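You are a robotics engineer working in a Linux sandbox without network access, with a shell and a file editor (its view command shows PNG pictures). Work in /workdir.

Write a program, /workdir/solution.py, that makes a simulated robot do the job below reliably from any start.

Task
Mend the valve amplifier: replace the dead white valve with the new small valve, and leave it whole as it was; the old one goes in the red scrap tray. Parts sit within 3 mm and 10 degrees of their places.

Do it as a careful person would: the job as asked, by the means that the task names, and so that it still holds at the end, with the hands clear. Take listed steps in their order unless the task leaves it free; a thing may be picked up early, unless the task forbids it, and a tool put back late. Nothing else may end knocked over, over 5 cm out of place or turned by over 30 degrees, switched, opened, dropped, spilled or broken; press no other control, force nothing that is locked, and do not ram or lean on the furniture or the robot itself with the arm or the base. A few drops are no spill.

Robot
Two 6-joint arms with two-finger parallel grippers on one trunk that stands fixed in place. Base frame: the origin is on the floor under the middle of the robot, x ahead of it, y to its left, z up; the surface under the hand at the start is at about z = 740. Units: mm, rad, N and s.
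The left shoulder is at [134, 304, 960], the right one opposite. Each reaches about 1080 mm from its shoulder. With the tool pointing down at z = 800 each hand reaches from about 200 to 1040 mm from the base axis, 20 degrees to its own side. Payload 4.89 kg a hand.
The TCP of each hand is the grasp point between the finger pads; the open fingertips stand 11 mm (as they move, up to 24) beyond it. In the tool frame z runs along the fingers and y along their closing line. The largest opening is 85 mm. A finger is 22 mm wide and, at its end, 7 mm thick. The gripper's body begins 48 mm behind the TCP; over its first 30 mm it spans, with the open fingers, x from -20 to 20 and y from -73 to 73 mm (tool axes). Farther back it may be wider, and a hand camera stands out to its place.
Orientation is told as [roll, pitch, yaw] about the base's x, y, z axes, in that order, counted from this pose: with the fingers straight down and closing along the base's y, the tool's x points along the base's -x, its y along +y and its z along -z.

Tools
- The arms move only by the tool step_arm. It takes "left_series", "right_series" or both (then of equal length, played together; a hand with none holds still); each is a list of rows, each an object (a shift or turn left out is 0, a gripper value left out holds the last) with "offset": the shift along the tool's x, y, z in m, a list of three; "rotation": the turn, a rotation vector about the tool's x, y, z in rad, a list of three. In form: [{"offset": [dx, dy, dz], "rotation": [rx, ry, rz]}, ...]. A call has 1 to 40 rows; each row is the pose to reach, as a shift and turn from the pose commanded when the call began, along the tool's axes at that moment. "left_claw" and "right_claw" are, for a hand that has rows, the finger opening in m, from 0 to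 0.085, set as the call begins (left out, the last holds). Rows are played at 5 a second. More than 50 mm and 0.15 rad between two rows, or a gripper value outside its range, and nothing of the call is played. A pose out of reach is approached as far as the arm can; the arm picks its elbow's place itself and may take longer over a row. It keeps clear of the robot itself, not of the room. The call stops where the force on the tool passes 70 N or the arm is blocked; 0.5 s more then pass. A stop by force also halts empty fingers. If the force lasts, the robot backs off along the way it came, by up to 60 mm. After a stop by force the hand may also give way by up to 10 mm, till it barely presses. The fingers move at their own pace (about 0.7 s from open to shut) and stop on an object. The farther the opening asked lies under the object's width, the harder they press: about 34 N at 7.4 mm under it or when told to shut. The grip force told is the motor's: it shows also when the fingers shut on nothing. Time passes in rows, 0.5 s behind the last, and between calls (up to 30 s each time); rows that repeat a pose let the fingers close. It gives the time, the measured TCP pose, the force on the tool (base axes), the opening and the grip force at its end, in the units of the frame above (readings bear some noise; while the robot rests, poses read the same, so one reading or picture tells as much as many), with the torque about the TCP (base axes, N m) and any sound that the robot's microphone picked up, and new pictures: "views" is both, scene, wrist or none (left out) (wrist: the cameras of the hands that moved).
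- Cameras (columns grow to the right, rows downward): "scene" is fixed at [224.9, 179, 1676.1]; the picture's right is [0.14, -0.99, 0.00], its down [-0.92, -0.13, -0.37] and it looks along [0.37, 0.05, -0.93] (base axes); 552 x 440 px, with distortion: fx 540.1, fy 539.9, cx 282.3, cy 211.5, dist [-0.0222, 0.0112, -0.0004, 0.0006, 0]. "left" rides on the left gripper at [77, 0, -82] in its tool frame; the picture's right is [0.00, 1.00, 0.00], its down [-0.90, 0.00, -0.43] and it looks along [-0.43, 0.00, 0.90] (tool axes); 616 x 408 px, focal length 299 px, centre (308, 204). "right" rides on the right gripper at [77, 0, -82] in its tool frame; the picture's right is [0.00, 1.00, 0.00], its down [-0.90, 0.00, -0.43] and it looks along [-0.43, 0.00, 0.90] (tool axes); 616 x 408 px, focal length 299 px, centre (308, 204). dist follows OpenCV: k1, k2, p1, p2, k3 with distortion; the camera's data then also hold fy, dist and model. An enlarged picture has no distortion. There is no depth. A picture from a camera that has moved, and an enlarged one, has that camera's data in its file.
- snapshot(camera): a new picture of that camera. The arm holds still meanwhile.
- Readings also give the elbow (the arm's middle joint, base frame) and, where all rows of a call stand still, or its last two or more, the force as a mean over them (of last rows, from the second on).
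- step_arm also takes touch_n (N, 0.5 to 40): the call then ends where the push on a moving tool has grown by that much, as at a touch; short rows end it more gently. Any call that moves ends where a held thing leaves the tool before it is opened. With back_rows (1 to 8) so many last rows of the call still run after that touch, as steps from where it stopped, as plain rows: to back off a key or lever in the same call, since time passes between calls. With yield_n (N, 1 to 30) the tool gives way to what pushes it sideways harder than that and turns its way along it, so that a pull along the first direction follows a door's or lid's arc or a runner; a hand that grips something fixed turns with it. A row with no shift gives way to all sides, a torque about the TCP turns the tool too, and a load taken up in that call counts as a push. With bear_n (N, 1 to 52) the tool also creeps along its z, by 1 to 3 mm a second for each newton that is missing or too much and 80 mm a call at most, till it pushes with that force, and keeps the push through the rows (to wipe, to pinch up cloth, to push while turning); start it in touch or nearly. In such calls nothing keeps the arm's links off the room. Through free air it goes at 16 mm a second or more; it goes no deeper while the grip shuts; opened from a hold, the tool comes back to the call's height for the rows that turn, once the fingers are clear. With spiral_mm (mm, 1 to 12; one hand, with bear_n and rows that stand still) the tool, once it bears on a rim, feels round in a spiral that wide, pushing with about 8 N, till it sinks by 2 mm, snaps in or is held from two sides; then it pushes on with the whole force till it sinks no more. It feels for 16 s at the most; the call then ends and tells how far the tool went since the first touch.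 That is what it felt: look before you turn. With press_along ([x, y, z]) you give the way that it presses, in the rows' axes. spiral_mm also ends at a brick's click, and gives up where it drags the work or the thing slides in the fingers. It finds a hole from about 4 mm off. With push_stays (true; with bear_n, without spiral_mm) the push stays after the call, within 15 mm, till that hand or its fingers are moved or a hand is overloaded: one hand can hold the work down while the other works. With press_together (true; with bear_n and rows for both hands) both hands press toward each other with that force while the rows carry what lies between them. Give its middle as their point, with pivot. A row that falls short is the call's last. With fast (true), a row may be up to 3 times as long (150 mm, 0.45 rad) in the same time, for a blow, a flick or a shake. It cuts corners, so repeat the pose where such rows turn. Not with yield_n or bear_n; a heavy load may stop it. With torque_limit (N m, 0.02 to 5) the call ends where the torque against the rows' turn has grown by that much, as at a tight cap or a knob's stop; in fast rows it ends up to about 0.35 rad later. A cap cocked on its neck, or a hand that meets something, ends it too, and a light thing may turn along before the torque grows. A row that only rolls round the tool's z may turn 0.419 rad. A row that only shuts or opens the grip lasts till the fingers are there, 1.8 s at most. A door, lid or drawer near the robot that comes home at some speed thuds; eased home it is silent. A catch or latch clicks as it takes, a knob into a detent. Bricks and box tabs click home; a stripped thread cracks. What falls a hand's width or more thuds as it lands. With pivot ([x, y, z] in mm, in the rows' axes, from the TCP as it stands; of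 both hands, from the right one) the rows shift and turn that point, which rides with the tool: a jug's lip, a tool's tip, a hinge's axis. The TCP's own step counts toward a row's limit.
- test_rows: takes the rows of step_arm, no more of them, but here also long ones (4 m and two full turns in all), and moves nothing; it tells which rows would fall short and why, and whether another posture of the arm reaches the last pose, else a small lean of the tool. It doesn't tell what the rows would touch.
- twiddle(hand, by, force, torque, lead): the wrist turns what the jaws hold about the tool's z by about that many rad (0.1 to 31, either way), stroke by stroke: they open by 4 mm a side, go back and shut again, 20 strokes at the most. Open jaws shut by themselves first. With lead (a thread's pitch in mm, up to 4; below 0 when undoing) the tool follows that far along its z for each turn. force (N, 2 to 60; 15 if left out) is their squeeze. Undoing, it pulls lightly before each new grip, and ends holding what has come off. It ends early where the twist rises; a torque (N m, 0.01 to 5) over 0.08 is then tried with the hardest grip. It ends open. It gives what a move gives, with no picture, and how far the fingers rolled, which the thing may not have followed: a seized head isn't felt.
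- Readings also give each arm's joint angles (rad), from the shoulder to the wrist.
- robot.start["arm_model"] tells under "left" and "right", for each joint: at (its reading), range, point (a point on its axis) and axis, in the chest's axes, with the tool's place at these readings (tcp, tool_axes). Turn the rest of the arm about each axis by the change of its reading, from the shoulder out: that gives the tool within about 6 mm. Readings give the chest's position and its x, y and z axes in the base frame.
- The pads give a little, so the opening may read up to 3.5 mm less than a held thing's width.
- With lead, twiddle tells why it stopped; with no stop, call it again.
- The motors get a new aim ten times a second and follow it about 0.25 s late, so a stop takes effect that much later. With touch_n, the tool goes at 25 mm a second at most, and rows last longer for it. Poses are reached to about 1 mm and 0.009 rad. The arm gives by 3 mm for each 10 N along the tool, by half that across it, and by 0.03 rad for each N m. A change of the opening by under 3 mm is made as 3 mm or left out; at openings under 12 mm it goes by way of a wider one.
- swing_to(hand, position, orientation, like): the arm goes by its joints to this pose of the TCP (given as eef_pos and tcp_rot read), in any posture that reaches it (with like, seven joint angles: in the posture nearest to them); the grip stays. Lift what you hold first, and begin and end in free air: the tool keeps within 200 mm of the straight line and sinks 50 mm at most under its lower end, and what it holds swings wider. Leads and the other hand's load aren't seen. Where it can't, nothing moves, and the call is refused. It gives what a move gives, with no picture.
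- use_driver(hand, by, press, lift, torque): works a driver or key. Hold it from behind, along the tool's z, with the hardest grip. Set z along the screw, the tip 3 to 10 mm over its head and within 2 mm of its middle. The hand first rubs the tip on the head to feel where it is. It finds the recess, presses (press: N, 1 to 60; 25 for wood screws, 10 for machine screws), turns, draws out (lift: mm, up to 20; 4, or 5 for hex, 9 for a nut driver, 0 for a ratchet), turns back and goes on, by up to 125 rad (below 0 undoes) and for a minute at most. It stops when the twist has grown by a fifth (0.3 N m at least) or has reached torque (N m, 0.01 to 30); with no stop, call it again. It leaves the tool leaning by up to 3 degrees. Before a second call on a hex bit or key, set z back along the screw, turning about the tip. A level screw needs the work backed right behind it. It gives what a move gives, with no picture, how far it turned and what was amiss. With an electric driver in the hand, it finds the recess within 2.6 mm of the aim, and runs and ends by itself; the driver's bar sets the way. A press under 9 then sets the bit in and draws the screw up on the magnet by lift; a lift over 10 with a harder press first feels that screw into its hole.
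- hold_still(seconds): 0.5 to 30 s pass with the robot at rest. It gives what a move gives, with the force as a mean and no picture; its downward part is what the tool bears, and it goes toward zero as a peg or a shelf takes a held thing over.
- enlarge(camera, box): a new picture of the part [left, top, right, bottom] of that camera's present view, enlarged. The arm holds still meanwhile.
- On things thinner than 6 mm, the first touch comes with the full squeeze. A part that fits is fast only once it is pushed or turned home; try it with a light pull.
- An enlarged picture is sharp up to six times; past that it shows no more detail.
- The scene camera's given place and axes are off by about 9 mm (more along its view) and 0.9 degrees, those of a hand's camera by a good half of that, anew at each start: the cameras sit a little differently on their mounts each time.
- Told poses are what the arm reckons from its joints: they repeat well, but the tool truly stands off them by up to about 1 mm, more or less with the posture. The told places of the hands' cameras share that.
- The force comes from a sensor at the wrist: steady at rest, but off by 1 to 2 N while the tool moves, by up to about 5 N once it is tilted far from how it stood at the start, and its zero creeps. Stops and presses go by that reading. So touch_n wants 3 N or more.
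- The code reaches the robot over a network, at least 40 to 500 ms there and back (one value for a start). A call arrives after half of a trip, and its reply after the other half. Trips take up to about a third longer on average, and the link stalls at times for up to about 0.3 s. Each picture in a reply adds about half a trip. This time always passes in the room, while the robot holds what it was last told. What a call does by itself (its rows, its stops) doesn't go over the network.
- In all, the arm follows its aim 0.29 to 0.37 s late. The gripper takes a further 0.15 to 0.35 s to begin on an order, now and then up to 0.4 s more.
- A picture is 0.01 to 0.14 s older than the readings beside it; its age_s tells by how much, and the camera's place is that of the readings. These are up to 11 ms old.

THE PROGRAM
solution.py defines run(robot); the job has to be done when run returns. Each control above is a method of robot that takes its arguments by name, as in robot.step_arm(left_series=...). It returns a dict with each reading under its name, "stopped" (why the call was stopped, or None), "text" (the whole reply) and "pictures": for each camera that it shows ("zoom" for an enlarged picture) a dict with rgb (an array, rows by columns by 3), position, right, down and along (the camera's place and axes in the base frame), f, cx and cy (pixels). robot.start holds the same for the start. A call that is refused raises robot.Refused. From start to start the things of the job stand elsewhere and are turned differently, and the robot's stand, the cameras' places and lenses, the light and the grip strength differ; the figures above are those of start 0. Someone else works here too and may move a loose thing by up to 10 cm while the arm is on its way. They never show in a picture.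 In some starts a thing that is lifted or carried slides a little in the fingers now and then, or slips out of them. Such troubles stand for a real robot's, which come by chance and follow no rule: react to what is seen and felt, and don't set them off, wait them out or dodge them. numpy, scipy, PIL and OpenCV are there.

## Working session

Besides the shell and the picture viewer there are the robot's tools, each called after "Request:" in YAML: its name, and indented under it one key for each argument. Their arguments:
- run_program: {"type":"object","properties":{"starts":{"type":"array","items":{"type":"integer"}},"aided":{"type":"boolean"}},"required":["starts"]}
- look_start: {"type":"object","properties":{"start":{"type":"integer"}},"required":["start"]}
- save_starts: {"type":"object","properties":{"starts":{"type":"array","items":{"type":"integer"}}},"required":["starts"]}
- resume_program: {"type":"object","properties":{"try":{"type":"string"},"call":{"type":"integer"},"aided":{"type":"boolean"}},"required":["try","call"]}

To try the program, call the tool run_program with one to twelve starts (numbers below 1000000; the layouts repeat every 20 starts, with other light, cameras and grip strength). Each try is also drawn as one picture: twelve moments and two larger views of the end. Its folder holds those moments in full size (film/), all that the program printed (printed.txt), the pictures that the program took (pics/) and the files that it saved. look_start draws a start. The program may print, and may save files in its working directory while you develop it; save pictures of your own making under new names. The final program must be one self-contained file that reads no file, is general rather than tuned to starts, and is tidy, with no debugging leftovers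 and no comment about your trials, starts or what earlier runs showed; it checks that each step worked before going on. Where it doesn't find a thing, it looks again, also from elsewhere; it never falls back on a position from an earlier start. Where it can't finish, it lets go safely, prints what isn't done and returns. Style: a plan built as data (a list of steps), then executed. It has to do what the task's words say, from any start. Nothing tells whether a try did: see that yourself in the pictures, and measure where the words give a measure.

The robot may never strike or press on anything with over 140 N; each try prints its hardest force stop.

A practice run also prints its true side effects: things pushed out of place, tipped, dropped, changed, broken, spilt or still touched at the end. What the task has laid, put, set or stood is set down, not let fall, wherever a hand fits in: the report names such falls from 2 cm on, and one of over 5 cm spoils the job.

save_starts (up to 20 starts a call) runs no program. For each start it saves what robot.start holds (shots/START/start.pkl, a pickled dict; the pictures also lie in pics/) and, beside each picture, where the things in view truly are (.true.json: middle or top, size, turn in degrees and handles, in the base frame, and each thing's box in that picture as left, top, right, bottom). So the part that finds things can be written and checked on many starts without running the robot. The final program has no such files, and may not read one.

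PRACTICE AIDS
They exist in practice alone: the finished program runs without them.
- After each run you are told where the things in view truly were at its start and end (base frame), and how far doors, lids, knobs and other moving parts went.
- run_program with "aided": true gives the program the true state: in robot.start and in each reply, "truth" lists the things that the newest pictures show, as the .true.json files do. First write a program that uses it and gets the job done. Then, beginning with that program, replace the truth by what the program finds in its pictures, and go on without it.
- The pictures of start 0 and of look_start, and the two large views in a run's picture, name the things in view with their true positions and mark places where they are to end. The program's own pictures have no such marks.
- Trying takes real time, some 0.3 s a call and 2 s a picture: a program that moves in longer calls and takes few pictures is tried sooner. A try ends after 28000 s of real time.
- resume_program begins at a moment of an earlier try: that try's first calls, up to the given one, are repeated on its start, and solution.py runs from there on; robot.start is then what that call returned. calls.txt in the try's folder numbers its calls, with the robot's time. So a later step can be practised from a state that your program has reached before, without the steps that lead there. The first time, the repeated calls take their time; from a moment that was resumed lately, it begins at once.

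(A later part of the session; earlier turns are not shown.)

```bash
cd /workdir && sed -n 420,700p dev/p3_job.py; cat dev/hook.py
```

```text
    def feel_in(self, goal, beyond, spiral):
        """Like feel_down, but where the held part lands on a rim, feel round for the hole."""
        short = self.feel_down(goal, beyond)
        print("short", short)
        if short is not None and 6 < short < 20 and spiral:
            self.press(6, 3, spiral_mm=spiral)
            short = float((self.arm.pose - goal)[2, 3])
            print("after spiral", short)
        return short

    def set_down(self, pose, where):
        """The held part hangs over its place: lower it till it rests there, and let go."""
        part = self.held
        self.inspect()
        goal = pose @ self.grip
        self.arm.line(moved(goal, Z * max(20.0, (self.arm.aim - goal)[2, 3])), rest=1)
        short = self.feel_in(goal, 12.0, 6 if part.kind is VALVE and where == "standing" else 0)
        if short is None or short > 8:
            self.arm.line(moved(self.arm.aim, Z * 25), 10.0)
            raise Trouble("the %s found no footing" % part.name)
        self.release(where, pose)

    def release(self, where, pose):
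        part = self.held
        self.arm.fingers(part.gape - 6)
        self.note(part, where, pose)
        self.arm.line(backed(self.arm.aim, 55), 10.0, rest=1)

    def stand_up(self, part):
        """Get a part that is lying, lost or in the hand to stand."""
        self.take(part, self.stands(part))
        if part.where != "hand":
            return
        now = bearing(self.held_pose()[:3, 0])
        pose = self.deliver([(cost + 0.2 * abs(wrap(bearing(pose[:3, 0]) - now)), pose)
                             for cost, pose in self.stands(part)], 35)
        if part.kind is VALVE:
            self.check_place(BLOCK, self.block, "block", self.find_block)
        self.set_down(pose, "standing")
        score, pose, _ = self.sight(part, pose)
        if score < 0.35:
            raise self.lose(part, "does not stand")
        if part is self.can:
            self.note(part, "standing", pose)

    def check_place(self, template, pose, name, find):
        """With the hand over the tray or the block, see that it is still there."""
        seen = self.glance(template, pose, [name])
        if seen.score < 0.3 or apart(seen.pose, pose) > 9:
            find()
            raise Trouble("the %s is not where it was" % name)

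    def push_home(self, part):
        """The held part hangs over the socket: lower it, feel it in and press till it clicks."""
        self.arm.heard = ""
        for twist in degrees(0, 5, -5) if part.kind is VALVE else [0.0]:
            seated = self.seat(part) @ spin(twist) @ self.grip
            self.arm.line(moved(seated, Z * 20), 5.0, rest=1)
            if (self.feel_in(seated, 5.0, 4) or 0) < 6:
                break
        else:
            self.arm.line(moved(seated, Z * 30), 4.0)
            raise Trouble("the %s does not go in" % part.name)
        for force in (30, 42):
            if force == 30 or not self.clicked():
                self.press(force, 6)
                print("pushed", (self.arm.pose - seated)[2, 3], self.arm.heard)
        self.release("socket", self.seat(part))
        if not self.clicked():
            self.note(part, "loose")
            raise Trouble("the %s has not clicked home" % part.name)

    def clicked(self):
        heard = self.arm.heard
        return max(heard.rfind("snap"), heard.rfind("click")) > heard.rfind("pop")

    def let_go(self):
        """Put whatever is in the hand on the bench, as gently as may be."""
        for places, where in ((self.stands, "standing"), (self.rests, "lying")):
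            with contextlib.suppress(*self.mishaps):
                if self.held:
                    self.set_down(self.carry(places(self.held), 35), where)
        with contextlib.suppress(*self.mishaps):
            if self.held:
                self.feel_down(moved(self.arm.aim, -Z * 4), self.arm.aim[2, 3] - TABLE)
                self.release("lost", None)


class Job(Handler):
    """The steps of the repair. Each takes up from whatever state a failed try has left."""

    def __init__(self, robot):
        super().__init__(robot)
        self.spare, self.mishaps = Arm(robot, "right"), (Trouble, robot.Refused)

    def survey(self):
        self.spare.line(moved(attitude(0), (420, -350, 1100)), 45, 0.14)
        self.room.put("unseen", np.eye(4), [((900, 200, TABLE), (600, 600, 265), 0)])
        for x, y in ((680, 170), (800, 170), (560, 170), (680, 0), (680, 300)):
            around = np.array([x, y, TABLE])
            self.eyes.visit(around, 470, pitch=0.25)
            self.overviews = [self.eyes.shoot(around)]
            found = search(self.overviews, standing_can(DECK), around, 280, 4)
            if found.score > 0.55:
                break
        else:
            raise Trouble("the blue can is not to be seen")
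        self.note_socket(found.pose @ spin(math.pi))
        for x, y in ((90, -90), (40, 250)):
            self.eyes.visit(self.near(x, y), 430)
            self.overviews.append(self.eyes.shoot(self.near(x, y)))
        views = [self.masked(view) for view in self.overviews]
        wall = search(views[-1:], WALL, self.near(0, 500), (0, 220), 4, 0, 0.1)
        leaflet = search(views, LEAFLET, self.near(220, 60), (100, 200), 8, 0, 0.3)
        if wall.score > 0.4:
            self.room.put("wall", wall.pose, [((0, 500, 0), (2000, 500, 2000), 0)])
        self.room.put("leaflet", leaflet.pose, [((10, 0, 148), (12, 214, 152), 0)])
        self.room.forget("unseen")

    def calibrate(self):
        views, target = [], self.near(0, 0, DECK + 60)
        for yaw, pitch, distance, aside in (
                (1.5, 0, 175, (0, 0)), (0.4, 0.1, 230, (0.65, -0.1)), (0, -0.1, 300, (0, -0.3)),
                (-0.4, 0.1, 230, (-0.65, -0.1)), (-1.5, 0, 175, (0, 0)), (0, 0, 175, (0, 0))):
            self.eyes.visit(target, distance, yaw, pitch, aside)
            views.append(self.eyes.shoot(target, 65))
        found = calibrate(views, self.seat(self.can))
        if found.score < 0.6:
            self.eyes.error[:] = 0
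            raise Trouble("the views of the can do not agree")
        self.note_socket(found.pose)

    def find_things(self):
        right, left = self.overviews[-2:]
        block = search([self.masked(left)], BLOCK, self.near(0, 300), (250, 170))
        tray = search([self.masked(right)], TRAY, self.near(0, -190), (250, 150))
        self.note_block(block.pose) if block.score > BLOCK.least else self.find_block()
        self.note_tray(tray.pose) if tray.score > TRAY.least else self.find_tray()
        valve = search([self.masked(left)], lying_valve(TABLE), self.near(0, 250), (280, 220))
        self.note(self.new, "lying", valve.pose) if valve.score > 0.8 else self.find(self.new)

    def remove_can(self):
        can = self.can
        if can.where == "lost":
            self.find(can)
        if can.where not in ("lying", "hand") and can.pose[2, 3] > TABLE + 20:
            self.take_by_top(can)
        self.stand_up(can)

    def read_key(self):
        found = self.study(self.old, self.seat(self.old), (180, 210, 150, 300, 60), (1, 1, 1))
        if not found or not found.score:
            raise Trouble("the dead valve's stripe is not to be seen")
        self.note_socket(frame(self.socket[:3, 3], Z, found.pose[:3, 0]))
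        self.room.forget("unseen")

    def scrap_old(self):
        old = self.old
        if old.where != "hand":
            self.find_tray()
        self.take(old, self.beds())
        if old.where in ("socket", "loose"):
            self.take_by_side(old, self.beds())
        if old.where == "hand":
            pose = self.deliver(self.beds(), 45)
            self.check_place(TRAY, self.tray, "tray", self.find_tray)
            self.set_down(pose, "tray")
        self.find(old)
        if old.where != "tray":
            raise Trouble("the dead valve is not in the tray")

    def stand_new(self):
        if self.new.where != "hand" and self.new.where != "standing":
            self.find_block()
        self.stand_up(self.new)

    def fit_new(self):
        new = self.new
        self.take_by_top(new)
        self.carry([(0.0, self.seat(new))], 30)
        hover = moved(self.seat(new), Z * 20)
        for _ in range(3):
            found = stripe(self.inspect(), self.held_pose())
            if found.score < 0.35:
                self.stand_up(new)
                raise Trouble("the new valve's stripe is not to be seen")
            self.note_grip(new, inverse(found.pose) @ self.arm.pose)
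            if np.abs(place(self.held_pose(), ring(16, 0)) - place(hover, ring(16, 0)))[:, :2].max() < 0.5:
                break
            self.carry([(0.0, self.seat(new))], 20)
        self.push_home(new)
        self.find(new)
        off = inverse(self.seat(new)) @ new.pose
        if np.linalg.norm(off[:3, 3]) > 4 or abs(bearing(off[:3, 0])) > math.radians(8):
            raise Trouble("the new valve does not sit in its place")
        self.note(new, "socket", self.seat(new))

    def fit_can(self):
        can = self.can
        self.take_by_top(can)
        if apart(self.held_pose(), self.socket) > 8 or self.held_pose()[2, 3] > DECK + 80:
            self.carry([(0.0, self.seat(can))], 105, (self.new.name,))
            self.inspect()
            self.arm.line(moved(self.seat(can) @ self.grip, Z * 96), rest=1)
            if self.arm.line(moved(self.seat(can) @ self.grip, Z * 22), 5.0, rest=2, touch_n=6):
                self.arm.line(moved(self.arm.aim, Z * (DECK + 105 - self.held_pose()[2, 3])), 10.0)
                raise Trouble("the can does not go over the valve")
        self.inspect()
        self.push_home(can)
        self.eyes.visit(self.near(0, 0, DECK + 60), 200, pitch=-0.2)
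        score, pose, _ = self.sight(can, self.seat(can), (1, 1, 3))
        print("can", score, (pose - self.socket)[:3, 3])
        if score < 0.5 or np.linalg.norm((pose - self.socket)[:3, 3]) > 4:
            raise self.lose(can, "does not sit in its place")

    def draw_back(self):
        self.pilot.reach([Option(0, [moved(attitude(0), self.near(-100, y, DECK + 250))]) for y in (0, 60)])


Step = namedtuple("Step", "name action tries")

PLAN = [
    Step("survey the bench", Job.survey, 3),
    Step("find the socket", Job.calibrate, 3),
    Step("find the tray, the block and the new valve", Job.find_things, 3),
    Step("take the can off and stand it aside", Job.remove_can, 6),
    Step("find the way round that the socket is keyed", Job.read_key, 2),
    Step("lay the dead valve in the red tray", Job.scrap_old, 6),
    Step("stand the new valve in its block", Job.stand_new, 6),
    Step("push the new valve home", Job.fit_new, 6),
    Step("put the can back on", Job.fit_can, 6),
    Step("see that the dead valve is still in the tray", Job.scrap_old, 4),
    Step("draw the hand back", Job.draw_back, 2),
]


def run(robot):
    job = Job(robot)
    for number, step in enumerate(PLAN):
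        for _ in range(step.tries):
            try:
                step.action(job)
                break
            except job.mishaps as mishap:
                print("%s: %s" % (step.name, mishap))
        else:
            job.let_go()
            print("Not done: " + "; ".join(left.name for left in PLAN[number:]))
            return
    print("The valve is replaced.")


# ---- development only
import pickle as _pk, traceback as _tb, time as _time
_log = open("log.txt", "w"); _shots = []; _truth = {}; _now = [0.0]; _calls = [0]
np.set_printoptions(precision=1, suppress=True, linewidth=200)
_print = print
def _say(*a):
    _print("[%3d %5.1f]" % (_calls[0], _now[0]), *a, file=_log, flush=True)
def print(*a):
    _say("PRINT", *a); _print(*a)
def _pp(p):
    return "%s z%s x%s" % (p[:3, 3], np.round(p[:3, 2] * 100).astype(int), np.round(p[:3, 0] * 100).astype(int))
class _Robot:
    def __init__(s, r): s._r = r; s.start = r.start; s.Refused = r.Refused; s._t(r.start)
    def _t(s, rep):
        for t in rep.get("truth", []) or []:
            if t["name"] in ("new small valve", "dead white valve", "blue shielding can", "valve block", "red scrap tray"):
                v = (t["centre"], t["yaw"], t["tilt"])
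                if _truth.get(t["name"]) != v: _say("   truth", t["name"], *v)
                _truth[t["name"]] = v
    def __getattr__(s, n):
        f = getattr(s._r, n)
        def g(**k):
            _calls[0] += 1
            rep = f(**k); _now[0] = rep.get("t", _now[0])
            if n == "step_arm":
                rows = k.get("left_series") or k.get("right_series")
                _say("  arm", len(rows), {a: b for a, b in k.items() if "series" not in a and a != "press_along"}, rep["left_eef_pos"], rep["left_tcp_rot"], "F", rep["left_ft_force"], "o", rep["left_opening"], rep["stopped"] or "", rep.get("heard", ""))
            s._t(rep)
            return rep
        return g
_shoot = Eyes.shoot
def _shoot2(self, *a, **k):
    v = _shoot(self, *a, **k); v.n = len(_shots); v.marks = []
    _shots.append(dict(rgb=v.rgb.astype(np.uint8), told=v.told, error=v.mount_error, f=v.focal, centre=v.centre, scale=v.scale, tool=self.arm.pose, opening=self.arm.opening,
                       marks=v.marks, call=_calls[0], blind=np.packbits(np.isnan(v.soft[..., 0]))))
    return v
Eyes.shoot = _shoot2
_search, _align, _stripe, _calibrate = search, align, stripe, calibrate
def search(views, t, *a, **k):
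    f = _search(views, t, *a, **k)
    _say("  search", [v.n for v in views], list(t.probes)[0], "%.2f" % f.score, place(f.pose, t.centre), "%.0f" % math.degrees(t.yaw_of(f.pose)))
    for v in views: v.marks.append(("s", f.score, v.project(place(f.pose, np.vstack(list(t.probes.values()))))))
    return f
def align(v, drum, *a, **k):
    f = _align(v, drum, *a, **k)
    _say("  align", v.n, "%.2f" % f.score, _pp(f.pose))
    v.marks.append(("a", f.score, outline(v, drum, f.pose)[1]))
    return f
def stripe(v, pose):
    f = _stripe(v, pose)
    _say("  stripe", v.n, "%.2f" % f.score, "%.1f" % math.degrees(bearing(f.pose[:3, 0])))
    v.marks.append(("t", f.score, v.project(place(f.pose, lattice([16], [0], range(16, 36, 3))))))
    return f
def calibrate(views, can):
    f = _calibrate(views, can); e = views[0].mount_error
    _say("  calibrate %.2f" % f.score, _pp(f.pose), e[:3], np.degrees(e[3:]))
    return f
def _wrap(cls, name):
    f = getattr(cls, name)
    def g(self, *a, **k):
        t0 = _time.process_time(); r = f(self, *a, **k)
        if name == "reach": _say(" reach cost %.2f" % r.cost, _pp(r.poses[0]), "cpu %.1f" % (_time.process_time() - t0))
        if name == "note_grip": _say(" held", a[0].name, "in tool", _pp(inverse(a[1])))
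        if name == "note" and a[1] != "hand": _say(" note", a[0].name, a[1], "" if a[0].pose is None else "mid %s z%s" % (middle(a[0].kind, a[0].pose), np.round(100 * a[0].pose[:3, 2])))
        return r
    setattr(cls, name, g)
_wrap(Pilot, "reach"); _wrap(Bench, "note_grip"); _wrap(Bench, "note")
def _named(step):
    def act(job):
        _say("STEP", step.name); _jobs[:] = [job]; return step.action(job)
    return step._replace(action=act)
_jobs = []
PLAN = [_named(s) for s in PLAN]
_run = run
def run(robot):
    try:
        _run(_Robot(robot))
    except Exception:
        _say(_tb.format_exc()); raise
    finally:
        _pk.dump(_shots, open("shots.pkl", "wb"))
        if _jobs: _pk.dump(dict(groups=_jobs[0].room.groups, angles=_jobs[0].arm.angles, aim=_jobs[0].arm.aim, load=_jobs[0].pilot.load, crossings=_jobs[0].pilot.crossings), open("state.pkl", "wb"))
```

```bash
cd /workdir && cat dev/p2_vision.py
```

```text
# ------------------------------------------------------------------------------------ pictures

Look = namedtuple("Look", "shade warm red grain")
Match = namedtuple("Match", "points pixels normals weights")
Find = namedtuple("Find", "score pose")


class View:
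    """A picture of the hand camera, as maps of shade, warmth, redness and grain."""

    def __init__(self, picture, mount_error, distance):
        self.told = frame(picture["position"], picture["along"], np.array(picture["right"]))
        self.mount_error = mount_error
        self.focal, self.centre = picture["f"], np.array([picture["cx"], picture["cy"]]) - 0.5
        self.scale = self.focal / distance
        self.rgb = picture["rgb"].astype(np.float32)
        self.sharp = self.maps(0.8)
        self.soft = self.maps(max(0.6, 0.7 * self.scale))

    def maps(self, blur):
        rgb = cv2.GaussianBlur(self.rgb, (0, 0), blur)
        floor = 0.1 * float(rgb.mean()) + 3
        light, shade = np.log(rgb + floor), np.log(rgb.mean(axis=2) + floor)
        slope = np.hypot(*np.gradient(shade)) * np.float32(self.scale)
        grain = cv2.GaussianBlur(slope, (0, 0), 1.5 * self.scale)
        return np.dstack([shade, light[..., 0] - light[..., 2], light[..., 0] - light[..., 1], grain])

    @property
    def pose(self):
        return self.told @ rigid(self.mount_error[:3], self.mount_error[3:])

    def project(self, points, pose=None):
        local = place(inverse(self.pose if pose is None else pose), points)
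        return self.centre + self.focal * local[..., :2] / np.maximum(local[..., 2:], 1.0)

    def without(self, boxes, margin=0.0):
        """This view with all that these rounded boxes cover blanked out."""
        blind = np.zeros(self.rgb.shape[:2], np.uint8)
        corners = np.array(list(itertools.product((-1, 1), repeat=3)))
        camera = self.pose
        for pose, half, rounding in boxes:
            points = place(pose, corners * half)
            halo = (rounding + margin) * np.array([camera[:3, :3] @ heading(a) for a in circle(10)])
            points = (points[:, None] + halo).reshape(-1, 3)
            points = points[(points - camera[:3, 3]) @ camera[:3, 2] > 10]
            if len(points) > 2:
                cv2.fillConvexPoly(blind, cv2.convexHull(self.project(points).astype(np.int32)), 1)
        view = copy.copy(self)
        view.sharp, view.soft = (np.where(blind[..., None], np.float32("nan"), m) for m in (self.sharp, self.soft))
        return view

    @staticmethod
    def read(maps, pixels):
        flat = pixels.reshape(-1, pixels.shape[-2], 2).astype(np.float32)
        values = cv2.remap(maps, flat, None, cv2.INTER_LINEAR, borderValue=[math.nan] * 4)
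        return values.reshape(*pixels.shape[:-1], maps.shape[2])

    def means(self, points):
        """The mean look of each row of points; NaN where too few of them are in sight."""
        values = self.read(self.soft, self.project(points))
        seen = np.isfinite(values[..., 0]).sum(axis=-1)
        total = np.nansum(values, axis=-2).T
        return Look(*np.where(seen >= min(5, 0.4 * points.shape[-2]), total / np.maximum(seen, 1), np.nan))


# A template has groups of probe points in a thing's frame, and a rule that turns their mean looks
# into clues which are about 1 each where the thing is. Laid gives the thing's pose at (x, y, yaw).
class Template(namedtuple("Template", "probes rule laid period least drum", defaults=[0.5, None])):
    @property
    def centre(self):
        return place(inverse(self.laid(0)), self.laid(0)[2, 3] * Z)

    @property
    def size(self):
        return max(np.linalg.norm(points - self.centre, axis=1).max() for points in self.probes.values())

    def yaw_of(self, pose):
        return bearing((pose @ inverse(self.laid(0)))[:3, 0])


def lattice(xs, ys, zs):
    return np.array(list(itertools.product(xs, ys, zs)), float)


def ring(radius, z, count=12):
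    return np.array([heading(a) * radius + Z * z for a in circle(count)])


def oblong(x, y, z):
    steps = np.linspace(-0.75, 0.75, 5)
    return np.vstack([lattice([side], steps * y, [z]) for side in (-x, x)] +
                     [lattice(steps * x, [side], [z]) for side in (-y, y)])


def standing(floor):
    return lambda yaw: rigid(Z * floor, Z * yaw)


def scan(views, template, spots, yaws):
    """The best score of a template among the spots (x, y) and yaws, and where it was reached."""
    best, shifts = (-math.inf, None, None), np.column_stack([spots, np.zeros(len(spots))])[:, None]
    for yaw in yaws:
        probes = {name: shifts + place(template.laid(yaw), points) for name, points in template.probes.items()}
        clues = np.tanh([template.rule(**{name: view.means(p) for name, p in probes.items()}) for view in views])
        seen = np.isfinite(clues).sum(axis=0)
        clues = np.where(seen > 0, np.nansum(clues, axis=0) / np.maximum(seen, 1), 0.2)
        scores = clues.mean(axis=0) + clues.min(axis=0).clip(max=0.2) - 0.2
        if scores.max() > best[0]:
            best = (float(scores.max()), spots[scores.argmax()], yaw)
    return best


def search(views, template, centre, reach, step=5.0, yaw=0.0, swing=math.pi):
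    """Scan the ground about centre coarsely, then ever more finely about the best place."""
    reach, turn, swing = np.broadcast_to(reach, 2), min(0.26, swing / 3), min(swing, template.period / 2)
    for _ in range(3):
        xs, ys = (np.arange(-r, r + step / 2, step) for r in reach)
        yaws = yaw + np.arange(-swing, swing + 1e-3, turn) if template.period else [yaw]
        score, centre, yaw = scan(views, template, lattice(xs, ys, [0])[:, :2] + centre[:2], yaws)
        reach, step, swing, turn = (step * 1.2,) * 2, step * 0.3, turn, turn / 3
    return Find(score, moved(template.laid(yaw), [*centre, 0]))


def standing_can(floor):
    def rule(rim, wall, mouth, around):
        return [(around.warm - rim.warm) / 0.6, (around.warm - wall.warm) / 0.5, -rim.warm / 0.7,
                (mouth.warm - rim.warm + 0.5) / 0.8]

    probes = {"rim": ring(17, CAN.length), "wall": np.vstack([ring(19, 15, 7), ring(19, 55, 7)]),
              "mouth": ring(4, CAN.length - 5, 4), "around": np.vstack([ring(27, CAN.length), ring(34, 0)])}
    return Template(probes, rule, standing(floor), 0.0, 0.6, CAN.drum)


def lying_can(floor):
    def rule(body, left, right, front, back):
        return [(side.warm - body.warm) / 0.6 for side in (left, right, front, back)] + [-body.warm / 0.7]

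    along, across = np.linspace(8, 84, 6), (-14, 0, 14)
    probes = {"body": lattice([0], (-17, 0, 17), np.linspace(3, 89, 6)),
              "left": lattice([0], [25], along), "right": lattice([0], [-25], along),
              "front": lattice([0], across, [-7]), "back": lattice([0], across, [99])}
    return Template(probes, rule, lambda yaw: lying(CAN, 0, 0, yaw, floor), math.pi, 0.5, CAN.drum)


def lying_valve(floor):
    def rule(base, beside, pins, glass, dome, left, right, ends):
        return [(beside.shade - base.shade) / 0.35, (dome.shade - base.shade) / 0.6,
                (pins.grain - base.grain) / 0.06, (pins.grain + dome.grain - 2 * ends.grain) / 0.12,
                (glass.grain - left.grain) / 0.05, (glass.grain - right.grain) / 0.05,
                2 - 5 * (left.grain + right.grain + beside.grain + ends.grain) / (pins.grain + dome.grain + 1e-3) / 2]

    along = np.linspace(42, 80, 5)
    probes = {"base": lattice([0], (-12, -6, 6, 12), (18, 25, 32)), "beside": lattice([0], (-21, 21), (18, 25, 32)),
              "pins": lattice([0], (-7, 0, 7), (3, 9)), "glass": lattice([0], (-6, 0, 6), (40, 47, 58, 69)),
              "dome": lattice([0], (-7, 0, 7), (75, 81)), "ends": lattice([0], (-9, 0, 9), (-9, 95)),
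              "left": lattice([0], [21], along), "right": lattice([0], [-21], along)}
    return Template(probes, rule, lambda yaw: lying(VALVE, 0, 0, yaw, floor), math.tau, 0.75, VALVE.drum)


def filled_block_rule(edge, corners, around, **_):
    return [(edge.red - around.red) / 0.25, (corners.red - around.red) / 0.25, edge.warm / 0.5]


def block_rule(hole, collar, **rest):
    return [(collar.shade - hole.shade) / 1.2, (collar.red - rest["around"].red) / 0.25, *filled_block_rule(**rest)]


def tray_rule(floor, **sides):
    return [floor.red / 0.7] + [(sides["rim%d" % i].red - sides["beyond%d" % i].red) / 0.9 for i in range(4)]


def leaflet_rule(foot, below, left, beyond_left, right, beyond_right):
    return [(foot.shade - below.shade) / 0.9, (left.shade - beyond_left.shade) / 0.9,
            (right.shade - beyond_right.shade) / 0.9]


def wall_rule(bench, wall, beyond):
    return [(bench.warm - wall.warm) / 0.3, (bench.warm - beyond.warm) / 0.3]


BLOCK = Template({"hole": ring(7, 20, 6), "collar": ring(14, 22), "edge": oblong(27, 27, 22),
                  "corners": lattice((-26, 26), (-26, 26), [22]), "around": oblong(35, 35, 22)},
                 block_rule, standing(TABLE), math.pi / 2, 0.5, HOLE)
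FILLED_BLOCK = BLOCK._replace(rule=filled_block_rule, drum=None)
TRAY = Template({"floor": lattice((-40, 0, 40), (-25, 0, 25), [4]),
                 **{"rim%d" % i: side for i, side in enumerate(np.split(oblong(62, 42, 32), 4))},
                 **{"beyond%d" % i: side for i, side in enumerate(np.split(oblong(69, 49, 32), 4))}},
                tray_rule, standing(TABLE), math.pi)
LEAFLET = Template({"foot": lattice([0], np.linspace(-200, 200, 17), (4, 14)),
                    "below": lattice([0], np.linspace(-200, 200, 17), (-6, -20)),
                    **{name: lattice([0], ys, np.linspace(5, 80, 5)) for name, ys in (
                        ("left", (195, 205)), ("beyond_left", (216, 226)),
                        ("right", (-195, -205)), ("beyond_right", (-216, -226)))}},
                   leaflet_rule, lambda yaw: standing(TABLE)(yaw) @ rigid(turn=Y * 0.46), math.tau)
WALL = Template({name: lattice(np.linspace(-200, 150, 15), ys, [0]) for name, ys in (
    ("bench", (-12, -5)), ("wall", (5, 12)), ("beyond", (25, 40)))}, wall_rule, standing(TABLE), math.tau)


def outline(view, drum, pose):
    """Points of a drum's outline, their pixels, and the way across the edge in which the map rises."""
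    eye, core = place(inverse(pose), view.pose[:3, 3]), Z * (drum.low + drum.high) / 2
    facing, half = bearing(eye), math.acos(min(0.9, drum.radius / math.hypot(*eye[:2])))
    marks = [(heading(facing + side * half) * drum.radius + Z * z, Z, core)
             for side in (-1, 1) for z in np.arange(drum.low + 2, drum.high - 1, 3.0)]
    arcs = [(drum.radius + drum.lip, drum.low, eye[2] < drum.low)]
    if drum.is_top or eye[2] < drum.high + 20:
        arcs.append((drum.radius, drum.high, drum.is_top and eye[2] > drum.high))
    for radius, z, face_seen in arcs:
        marks += [(heading(facing + a) * radius + Z * z, heading(facing + a + math.pi / 2), core)
                  for a in circle(48) - math.pi if (abs(a) > half) == face_seen]
    for radius, z, lighter in drum.ledges:
        marks += [(heading(a) * radius + Z * z, heading(a + math.pi / 2), heading(a) * (radius - lighter) + Z * z)
                  for a in facing + np.linspace(-0.7, 0.7, 9) if eye[2] > z + 40]
    points, directions, darker = np.array(marks).transpose(1, 0, 2)
    pixels = view.project(place(pose, points))
    normals = unit(view.project(place(pose, points + 0.1 * directions)) - pixels)[:, ::-1] * [1, -1]
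    normals *= np.sign(np.sum(normals * (pixels - view.project(place(pose, darker))), axis=1, keepdims=True))
    return points, pixels, normals


def match(view, drum, pose, reach):
    """Look for the drum's edges within reach of where they would be at this pose."""
    points, pixels, normals = outline(view, drum, pose)
    gap = max(2, round(0.7 * view.scale))
    span = round(reach * view.scale) + gap + 1
    offsets = np.arange(-span, span + 1)
    tracks = pixels[:, None] + offsets[:, None] * normals[:, None]
    values, colours = view.read(view.sharp, tracks)[..., drum.channel], view.read(view.rgb, tracks)
    rises = np.nan_to_num(values[:, 2 * gap:] - values[:, :-2 * gap])
    peaks = (rises * np.exp(-0.5 * (offsets[gap:-gap] / span) ** 2)).argmax(axis=1)
    crest = np.abs(offsets - offsets[peaks + gap, None]) <= gap + 1
    mass = np.linalg.norm(np.gradient(np.nan_to_num(colours), axis=1), axis=2) ** 3 * crest + 1e-12
    shifts = (mass * offsets).sum(axis=1) / mass.sum(axis=1)
    weights = np.clip(rises[np.arange(len(points)), peaks] / drum.step, 0, 1)
    keep = np.isfinite(values).all(axis=1)
    return Match(points[keep], (pixels + shifts[:, None] * normals)[keep], normals[keep], weights[keep])


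def misfit(view, found, pose, camera=None):
    """How far, in mm, the edges that were found lie from the outline at this pose."""
    return np.sum((view.project(place(pose, found.points), camera) - found.pixels) * found.normals, axis=1) / view.scale


def agreement(view, found, pose):
    return float(np.sum(found.weights * (np.abs(misfit(view, found, pose)) < 0.7)) / max(len(found.weights), 30))


def settle(misfits, found, values, spread, tolerance):
    """Robust least squares. Each picture's edges count as eight readings that are good to 0.2 mm."""
    trust = np.concatenate([f.weights ** 2 * 8 / max(len(f.weights), 20) / 0.2 ** 2 for f in found])
    for _ in range(5):
        now = misfits(values)
        slope = np.array([misfits(values + 1e-3 * step) - now for step in np.diag(spread)]) / 1e-3
        weights = trust / (1 + (now / tolerance) ** 2)
        values = values - spread * np.linalg.solve(slope * weights @ slope.T + np.eye(len(spread)),
                                                   slope @ (weights * now) + values / spread)
    return values


def align(view, drum, model, spread, reaches=(5.0, 2.5, 1.2, 1.2)):
    """Fit the pose model(values) to the drum's edges; spread is how far each value may be from 0."""
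    values = np.zeros(len(spread))
    for reach in reaches:
        found = match(view, drum, model(values), reach)
        values = settle(lambda v: misfit(view, found, model(v)), [found], values, np.array(spread), 0.3 * reach)
    return Find(agreement(view, found, model(values)), model(values))


def in_fingers(tool, pose, shifts, swing):
    """A held part's pose once swung between the pads, and shifts across, between and along them."""
    swung = turned(pose, tool[:3, 3], tool[:3, 1] * swing)
    return swung, shifts @ np.array([np.cross(tool[:3, 1], swung[:3, 2]), tool[:3, 1], swung[:3, 2]])


def align_held(view, drum, tool, pose, spread):
    return align(view, drum, lambda v: moved(*in_fingers(tool, pose, v[:3], v[3])), spread, (2.0, 1.2, 1.2))


def search_held(view, drum, tool, pose):
    """The likeliest pose of a held part that was at this pose and may have slid or swung since."""
    shifts, best = lattice(np.arange(-3, 3.1), [0], np.arange(-24, 10.1)), Find(-math.inf, None)
    for swing in degrees(*range(-35, 36)):
        swung, offsets = in_fingers(tool, pose, shifts, swing)
        points, _, normals = outline(view, drum, swung)
        pixels, gap = view.project(place(swung, points) + offsets[:, None]), 0.6 * view.scale * normals
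        rises = (view.read(view.sharp, pixels + gap) - view.read(view.sharp, pixels - gap))[..., drum.channel]
        scores = np.nan_to_num(np.clip(rises / drum.step, -0.3, 1), nan=0.3).mean(axis=1)
        scores -= 0.3 * abs(swing) + np.abs(shifts) @ (0.015, 0, 0.004)
        if scores.max() > best.score:
            best = Find(scores.max(), moved(swung, offsets[scores.argmax()]))
    return best.pose


def sliding(pose):
    return lambda values: moved(pose, values)


def pinpoint(view, template, pose, reach):
    """Search closely for a thing about this pose, either way round, and let its edges decide and refine."""
    centre, yaw, best, most = place(pose, template.centre), template.yaw_of(pose), None, -math.inf
    for way in (0, math.pi) if template.period > math.pi else (0,):
        found = search([view], template, centre, reach, 3, yaw + way, 0.3 if reach < 20 else math.pi / 2)
        edges = Find(0.0, None)
        if template.drum:
            pivot = place(found.pose, Z * (template.drum.low + template.drum.high) / 2)
            edges = align(view, template.drum, lambda v: moved(turned(found.pose, pivot, Z * v[2]), v * [1, 1, 0]),
                          (4, 4, 0.1))
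        if found.score + 0.3 * edges.score > most:
            most = found.score + 0.3 * edges.score
            best = Find(found.score, edges.pose if edges.score > 0.55 else found.pose)
    return best


def calibrate(views, can):
    """Find how the camera sits on its mount, and the can's place, from several views of the can."""
    shifts = [(search([view], standing_can(DECK), can[:3, 3], 24, 3).pose - can)[:3, 3] for view in views]
    poses = [align(view, CAN.drum, sliding(moved(can, shift)), (4, 4, 6)).pose for view, shift in zip(views, shifts)]
    values, spread = np.zeros(9), np.array([5, 5, 5, 0.012, 0.012, 0.012, 10, 10, 0.5])

    def misfits(guess):
        pose, mount = moved(can, guess[6:]), rigid(guess[:3], guess[3:6])
        return np.concatenate([misfit(view, f, pose, view.told @ mount) for view, f in zip(views, found)])

    for tolerance in (5.0, 0.6, 0.4):
        found = [match(view, CAN.drum, pose, 1.3) for view, pose in zip(views, poses)]
        values = settle(misfits, found, values, spread, tolerance)
        views[0].mount_error[:] = values[:6]
        poses = [moved(can, values[6:])] * len(views)
    return Find(float(np.median([agreement(view, f, poses[0]) for view, f in zip(views, found)])), poses[0])


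def stripe(view, pose):
    """How plainly the valve's stripe shows, and the valve's pose with its x axis through the stripe."""
    facing = bearing(place(inverse(pose), view.pose[:3, 3]))
    angles = facing + np.radians(np.arange(-78, 78.1, 0.5))
    points = np.array([[heading(a) * VALVE.drum.radius + Z * z for z in (19, 22, 25, 28, 31)] for a in angles])
    shade = np.median(view.read(view.sharp, view.project(place(pose, points)))[..., 0], axis=1)
    count, step = len(shade) - 40, np.nan_to_num
    at = {k: shade[20 + k:20 + k + count] for k in (-20, -18, -7, 7, 18, 20)}
    plain = step(np.minimum(at[-7] - np.maximum(at[-18], at[-20]), at[7] - np.maximum(at[18], at[20])))
    best = plain.argmax()
    mass = np.maximum(plain - 0.5 * plain[best], 0) * (np.abs(np.arange(count) - best) < 14) + 1e-12
    return Find(float(plain[best]), pose @ spin(float(mass @ angles[20:-20] / mass.sum())))


def upside_down(view, can):
    """Whether a standing can shows the thin rim of its foot, and not the broad ring of its top."""
    mouth, inner, rim = view.means(np.array([place(can, ring(r, CAN.length, 24)) for r in (10, 16, 19.5)])).shade
    return rim - inner > 0.5 and inner - mouth < 0.3


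class Eyes:
    """Takes the hand camera to where it sees a place, and takes pictures."""

    def __init__(self, pilot):
        self.pilot, self.arm, self.room = pilot, pilot.arm, pilot.room
        picture = self.arm.robot.start["pictures"][self.arm.side]
        self.mount = inverse(self.arm.pose) @ frame(picture["position"], picture["along"], np.array(picture["right"]))
        self.size, self.focal = np.array(picture["rgb"].shape[1::-1]), picture["f"]
        self.error = np.zeros(6)

    def shoot(self, target, radius=math.inf, own=False):
        """A picture of the ball of this radius about target; own if that is the thing in the hand."""
        local = place(inverse(self.arm.pose @ self.mount @ rigid(self.error[:3], self.error[3:])), target)
        depth = max(local[2], 30.0)
        half = self.size * np.clip(self.focal * radius / depth / self.size[1], 1 / 12, 1 / 2)
        centre = np.clip(self.size / 2 + self.focal * local[:2] / depth, half, self.size - half)
        box = [int(round(edge)) for edge in np.r_[centre - half, centre + half]]
        picture = self.arm.robot.enlarge(camera=self.arm.side, box=box)["pictures"]["zoom"]
        view, fingers = View(picture, self.error, depth), finger_boxes(self.arm.pose, self.arm.opening)
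        return view.without(fingers[:2] if own else fingers + ball_boxes(self.arm.pose, self.pilot.load), 0 if own else 2)

    def visit(self, target, distance, yaw=0.0, pitch=0.35, aside=(0.0, 0.0)):
        """Bring target before the camera, aside from the middle of the picture by these slopes."""
        loaded, options = len(self.pilot.load) > 0, []
        asides = [(-0.55, -0.25), (0.55, -0.25)] if loaded else [aside]
        for turn, nod, roll, farther, slopes in itertools.product(
                (0, 0.5, -0.5, 1, -1, 2, -2), (0, -0.2, -0.4, -0.65), (0, 0.2, -0.2, 0.4), (1, 1.3), asides):
            tool = attitude(yaw + turn, pitch + nod, roll)
            camera = tool @ self.mount
            ray = camera[:3, :3] @ unit(np.r_[slopes, 1.0])
            pose = moved(tool, target - farther * distance * ray - camera[:3, 3])
            options.append(Option(abs(turn) + 2 * (abs(nod) + abs(roll)) + 4 * (farther - 1), [pose], ray))

        def hidden(ray):
            sight = np.array([[*(target - ray * along), 0.0] for along in np.arange(70, distance, 20)])
            return 3.0 * (self.room.clearance(sight, ("unseen",)) < 12)

        self.pilot.reach(options, None if loaded else FULLY_OPEN, sequel=hidden)
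```

```bash
cd /workdir && grep -n -i "force\|PRINT\|STEP" tries/019_start45/log.txt 2>/dev/null | cut -c1-220 | head -50; ls; ls tries 2>/dev/null | tail -12
```

```text
dev
pics
runs
shots
solution.py
start0
```

```bash
cd /workdir && ls runs | tail -5; grep -n -i "stopped\|force\|PRINT\|STEP" runs/019_start45/log.txt | cut -c1-240 | head -50
```

```text
019_start49
019_start51
019_start52
019_start57
019_start59
6:[  0   0.0] STEP survey the bench
19:[  7  12.0] STEP find the socket
47:[ 19  33.6] STEP find the tray, the block and the new valve
52:[ 19  33.6] STEP take the can off and stand it aside
68:[ 27  55.0] PRINT take the can off and stand it aside: the arm did not get there: it fell short
69:[ 27  55.0] STEP take the can off and stand it aside
71:[ 28  56.5] PRINT take the can off and stand it aside: the arm did not get there: it fell short
72:[ 28  56.5] STEP take the can off and stand it aside
73:[ 29  57.8]   arm 3 {} [527.6, 159.5, 853.2] [0.0, -0.023, -0.004] F [1.2, 0.6, 7.3] o 36.9 stopped in row 3 (left hand): the force on the tool passed its limit at 75 N (the readings are from after the stop); the commanded pose is now th
75:[ 29  57.8] PRINT take the can off and stand it aside: the arm did not get there: stopped in row 3 (left hand): the force on the tool passed its limit at 75 N (the readings are from after the stop); the commanded pose is now the measured
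76:[ 29  57.8] STEP take the can off and stand it aside
81:[ 31  61.4] PRINT take the can off and stand it aside: the can has slipped out of the fingers
82:[ 31  61.4] STEP take the can off and stand it aside
99:[ 35  68.1] STEP find the way round that the socket is keyed
106:[ 37  71.0] STEP lay the dead valve in the red tray
128:[ 50 108.8]   arm 24 {'touch_n': 5} [655.5, -76.9, 771.3] [0.004, 0.703, -3.047] F [1.8, -1.9, 1.1] o 28.9 stopped in row 17 (left hand): the force on the tool changed by as much as was asked; the commanded pose now lies on the row's li
130:[ 50 108.8] PRINT short 1.675379018132162
143:[ 54 119.0] STEP stand the new valve in its block
178:[ 69 157.9]   arm 21 {'touch_n': 5} [504.2, 282.8, 768.8] [0.009, 0.841, -2.613] F [1.4, -1.4, 1.9] o 28.3 stopped in row 14 (left hand): the force on the tool changed by as much as was asked; the commanded pose now lies on the row's li
180:[ 69 157.9] PRINT short 0.9412418061649532
217:[ 85 198.4]   arm 20 {'touch_n': 5} [748.8, 396.7, 816.4] [0.007, -0.85, -0.008] F [2.0, -2.2, 2.3] o 28.3 stopped in row 11 (left hand): the force on the tool changed by as much as was asked; the commanded pose now lies on the row's li
219:[ 85 198.4] PRINT short 2.9889784679536433
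226:[ 88 202.7] STEP push the new valve home
282:[110 255.3]   arm 12 {'touch_n': 5} [675.5, 114.4, 866.8] [-0.002, 0.0, 0.609] F [0.1, -0.4, 1.0] o 28.3 stopped in row 10 (left hand): the force on the tool changed by as much as was asked; the commanded pose now lies on the row's line
284:[110 255.3] PRINT short 2.7061179993887663
287:[111 257.4] PRINT pushed 1.5061179993888345    snap
299:[115 264.4] STEP put the can back on
327:[129 291.9]   arm 12 {'touch_n': 5} [675.7, 115.0, 863.6] [-0.002, -0.005, -0.002] F [0.4, 0.2, 1.4] o 40.5 stopped in row 10 (left hand): the force on the tool changed by as much as was asked; the commanded pose now lies on the row's l
329:[129 291.9] PRINT short 1.8172178842552285
332:[130 294.0] PRINT pushed -3.6827821157447715    snap
340:[134 300.4] PRINT can 0.9420964121818542 [ 0.3 -0.1 -0.7]
341:[134 300.4] STEP see that the dead valve is still in the tray
353:[138 305.5] STEP draw the hand back
356:[139 309.1] PRINT The valve is replaced.
```

```bash
cd /workdir && sed -n 52,99p runs/019_start45/log.txt | cut -c1-330
```

```text
[ 19  33.6] STEP take the can off and stand it aside
[ 20  39.6]   arm 3 {'left_claw': 0.057} [674.9, 115.2, 918.3] [0.002, -0.004, -0.004] F [0.0, -0.3, -0.4] o 57.2  
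[ 20  39.6]  reach cost 0.01 [675.8 115.  918. ] z[   0    0 -100] x[-100    0    0] cpu 0.0
[ 21  39.6]   align 9 0.92 [676.  114.9 794.7] z[  0   0 100] x[-100    0    0]
[ 21  39.6]   align 9 0.92 [675.7 115.  795.2] z[  0   0 100] x[-100    0    0]
[ 21  39.6]  note can socket mid [676.  114.9 840.7] z[  0.   0. 100.]
[ 22  41.4]   arm 2 {} [676.2, 114.5, 902.9] [0.002, -0.002, 0.005] F [-0.3, -0.5, -0.3] o 57.2  
[ 23  44.1]   arm 9 {'touch_n': 10} [675.6, 114.7, 862.2] [0.002, -0.002, 0.005] F [-0.2, 0.5, 0.3] o 57.2  
[ 24  46.2]   arm 3 {'left_claw': 0.03} [675.6, 114.9, 862.5] [-0.005, 0.003, -0.003] F [0.3, -0.1, 0.1] o 40.5  
[ 24  46.2]  held can in tool [-0.6 -0.  67.8] z[   0    0 -100] x[100   0   0]
[ 25  46.2]   align 10 0.93 [676.2 114.9 795. ] z[  1   0 100] x[-100    0    1]
[ 25  46.2]  held can in tool [-0.8  0.4 67.5] z[  -1    0 -100] x[100   0  -1]
[ 26  50.5]   arm 14 {} [675.9, 114.5, 962.8] [-0.005, 0.003, -0.003] F [-0.7, 0.3, -0.7] o 40.5  pop
[ 26  50.5]    truth blue shielding can [675.0, 115.0, 937.0] -90.0 1
[ 27  55.0]   arm 14 {} [525.6, 159.6, 853.0] [0.002, -0.011, -0.003] F [-2.8, 2.8, 25.7] o 36.9  thud
[ 27  55.0]    truth blue shielding can [525.0, 160.0, 786.0] -90.0 0
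[ 27  55.0] PRINT take the can off and stand it aside: the arm did not get there: it fell short
[ 27  55.0] STEP take the can off and stand it aside
[ 28  56.5]   arm 3 {} [525.6, 159.6, 852.9] [0.002, -0.016, -0.003] F [-6.1, 3.5, 48.7] o 36.9  
[ 28  56.5] PRINT take the can off and stand it aside: the arm did not get there: it fell short
[ 28  56.5] STEP take the can off and stand it aside
[ 29  57.8]   arm 3 {} [527.6, 159.5, 853.2] [0.0, -0.023, -0.004] F [1.2, 0.6, 7.3] o 36.9 stopped in row 3 (left hand): the force on the tool passed its limit at 75 N (the readings are from after the stop); the commanded pose is now the measured one 
[ 29  57.8]    truth blue shielding can [528.0, 160.0, 786.0] -90.0 1
[ 29  57.8] PRINT take the can off and stand it aside: the arm did not get there: stopped in row 3 (left hand): the force on the tool passed its limit at 75 N (the readings are from after the stop); the commanded pose is now the measured one
[ 29  57.8] STEP take the can off and stand it aside
[ 30  60.1]   arm 3 {} [527.9, 159.4, 855.8] [0.002, -0.019, -0.004] F [4.4, 1.9, 36.8] o 27.2  
[ 30  60.1]    truth blue shielding can [528.0, 160.0, 786.0] -90.0 0
[ 30  60.1]  note can lost mid [529.6 159.8 834.4] z[ -1.  -0. 100.]
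[ 31  61.4]   arm 2 {'left_claw': 0.057} [523.6, 160.3, 890.6] [0.002, -0.007, -0.003] F [-0.7, 0.0, -0.7] o 57.2  
[ 31  61.4] PRINT take the can off and stand it aside: the can has slipped out of the fingers
[ 31  61.4] STEP take the can off and stand it aside
[ 31  61.4]  note can lost mid [529.6 159.8 834.4] z[ -1.  -0. 100.]
[ 32  63.5]   arm 6 {'left_claw': 0.085} [536.1, 160.5, 1034.8] [-0.006, 0.353, -0.005] F [-1.5, 0.8, 0.2] o 85.1  
[ 32  63.5]  reach cost 0.08 [ 535.6  160.2 1034.7] z[-34   0 -94] x[-94   0  34] cpu 0.0
[ 33  63.5]   search [11] rim 0.91 [530.  160.3 740. ] 0
[ 33  63.5]   search [11] rim 0.25 [609.6 263.3 740. ] 0
[ 33  63.5]   search [11] rim 0.20 [621.   -7.8 795. ] 0
[ 33  63.5]   search [11] rim 0.20 [621.   -7.8 795. ] 0
[ 33  63.5]   search [11] body 0.40 [564.6 157.7 760.5] -4
[ 33  63.5]   search [11] body 0.69 [564.7 161.  760.5] 1
[ 33  63.5]   search [11] body 0.20 [621.   -7.8 815.5] -110
[ 33  63.5]   search [11] body 0.20 [621.   -7.8 815.5] -110
[ 34  68.1]   arm 6 {'left_claw': 0.085} [550.9, 160.5, 875.6] [-0.002, 0.349, 0.003] F [-1.4, 0.6, 0.0] o 85.1  
[ 34  68.1]  reach cost 0.04 [551.1 160.5 875.4] z[-34   0 -94] x[-94   0  34] cpu 0.0
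[ 35  68.1]   search [12] rim 0.91 [530.  159.7 740. ] 0
[ 35  68.1]   align 12 0.82 [529.7 159.9 740. ] z[  0   0 100] x[99 17  0]
[ 35  68.1]  note can standing mid [529.7 159.9 786. ] z[  0.   0. 100.]
[ 35  68.1] STEP find the way round that the socket is keyed
```

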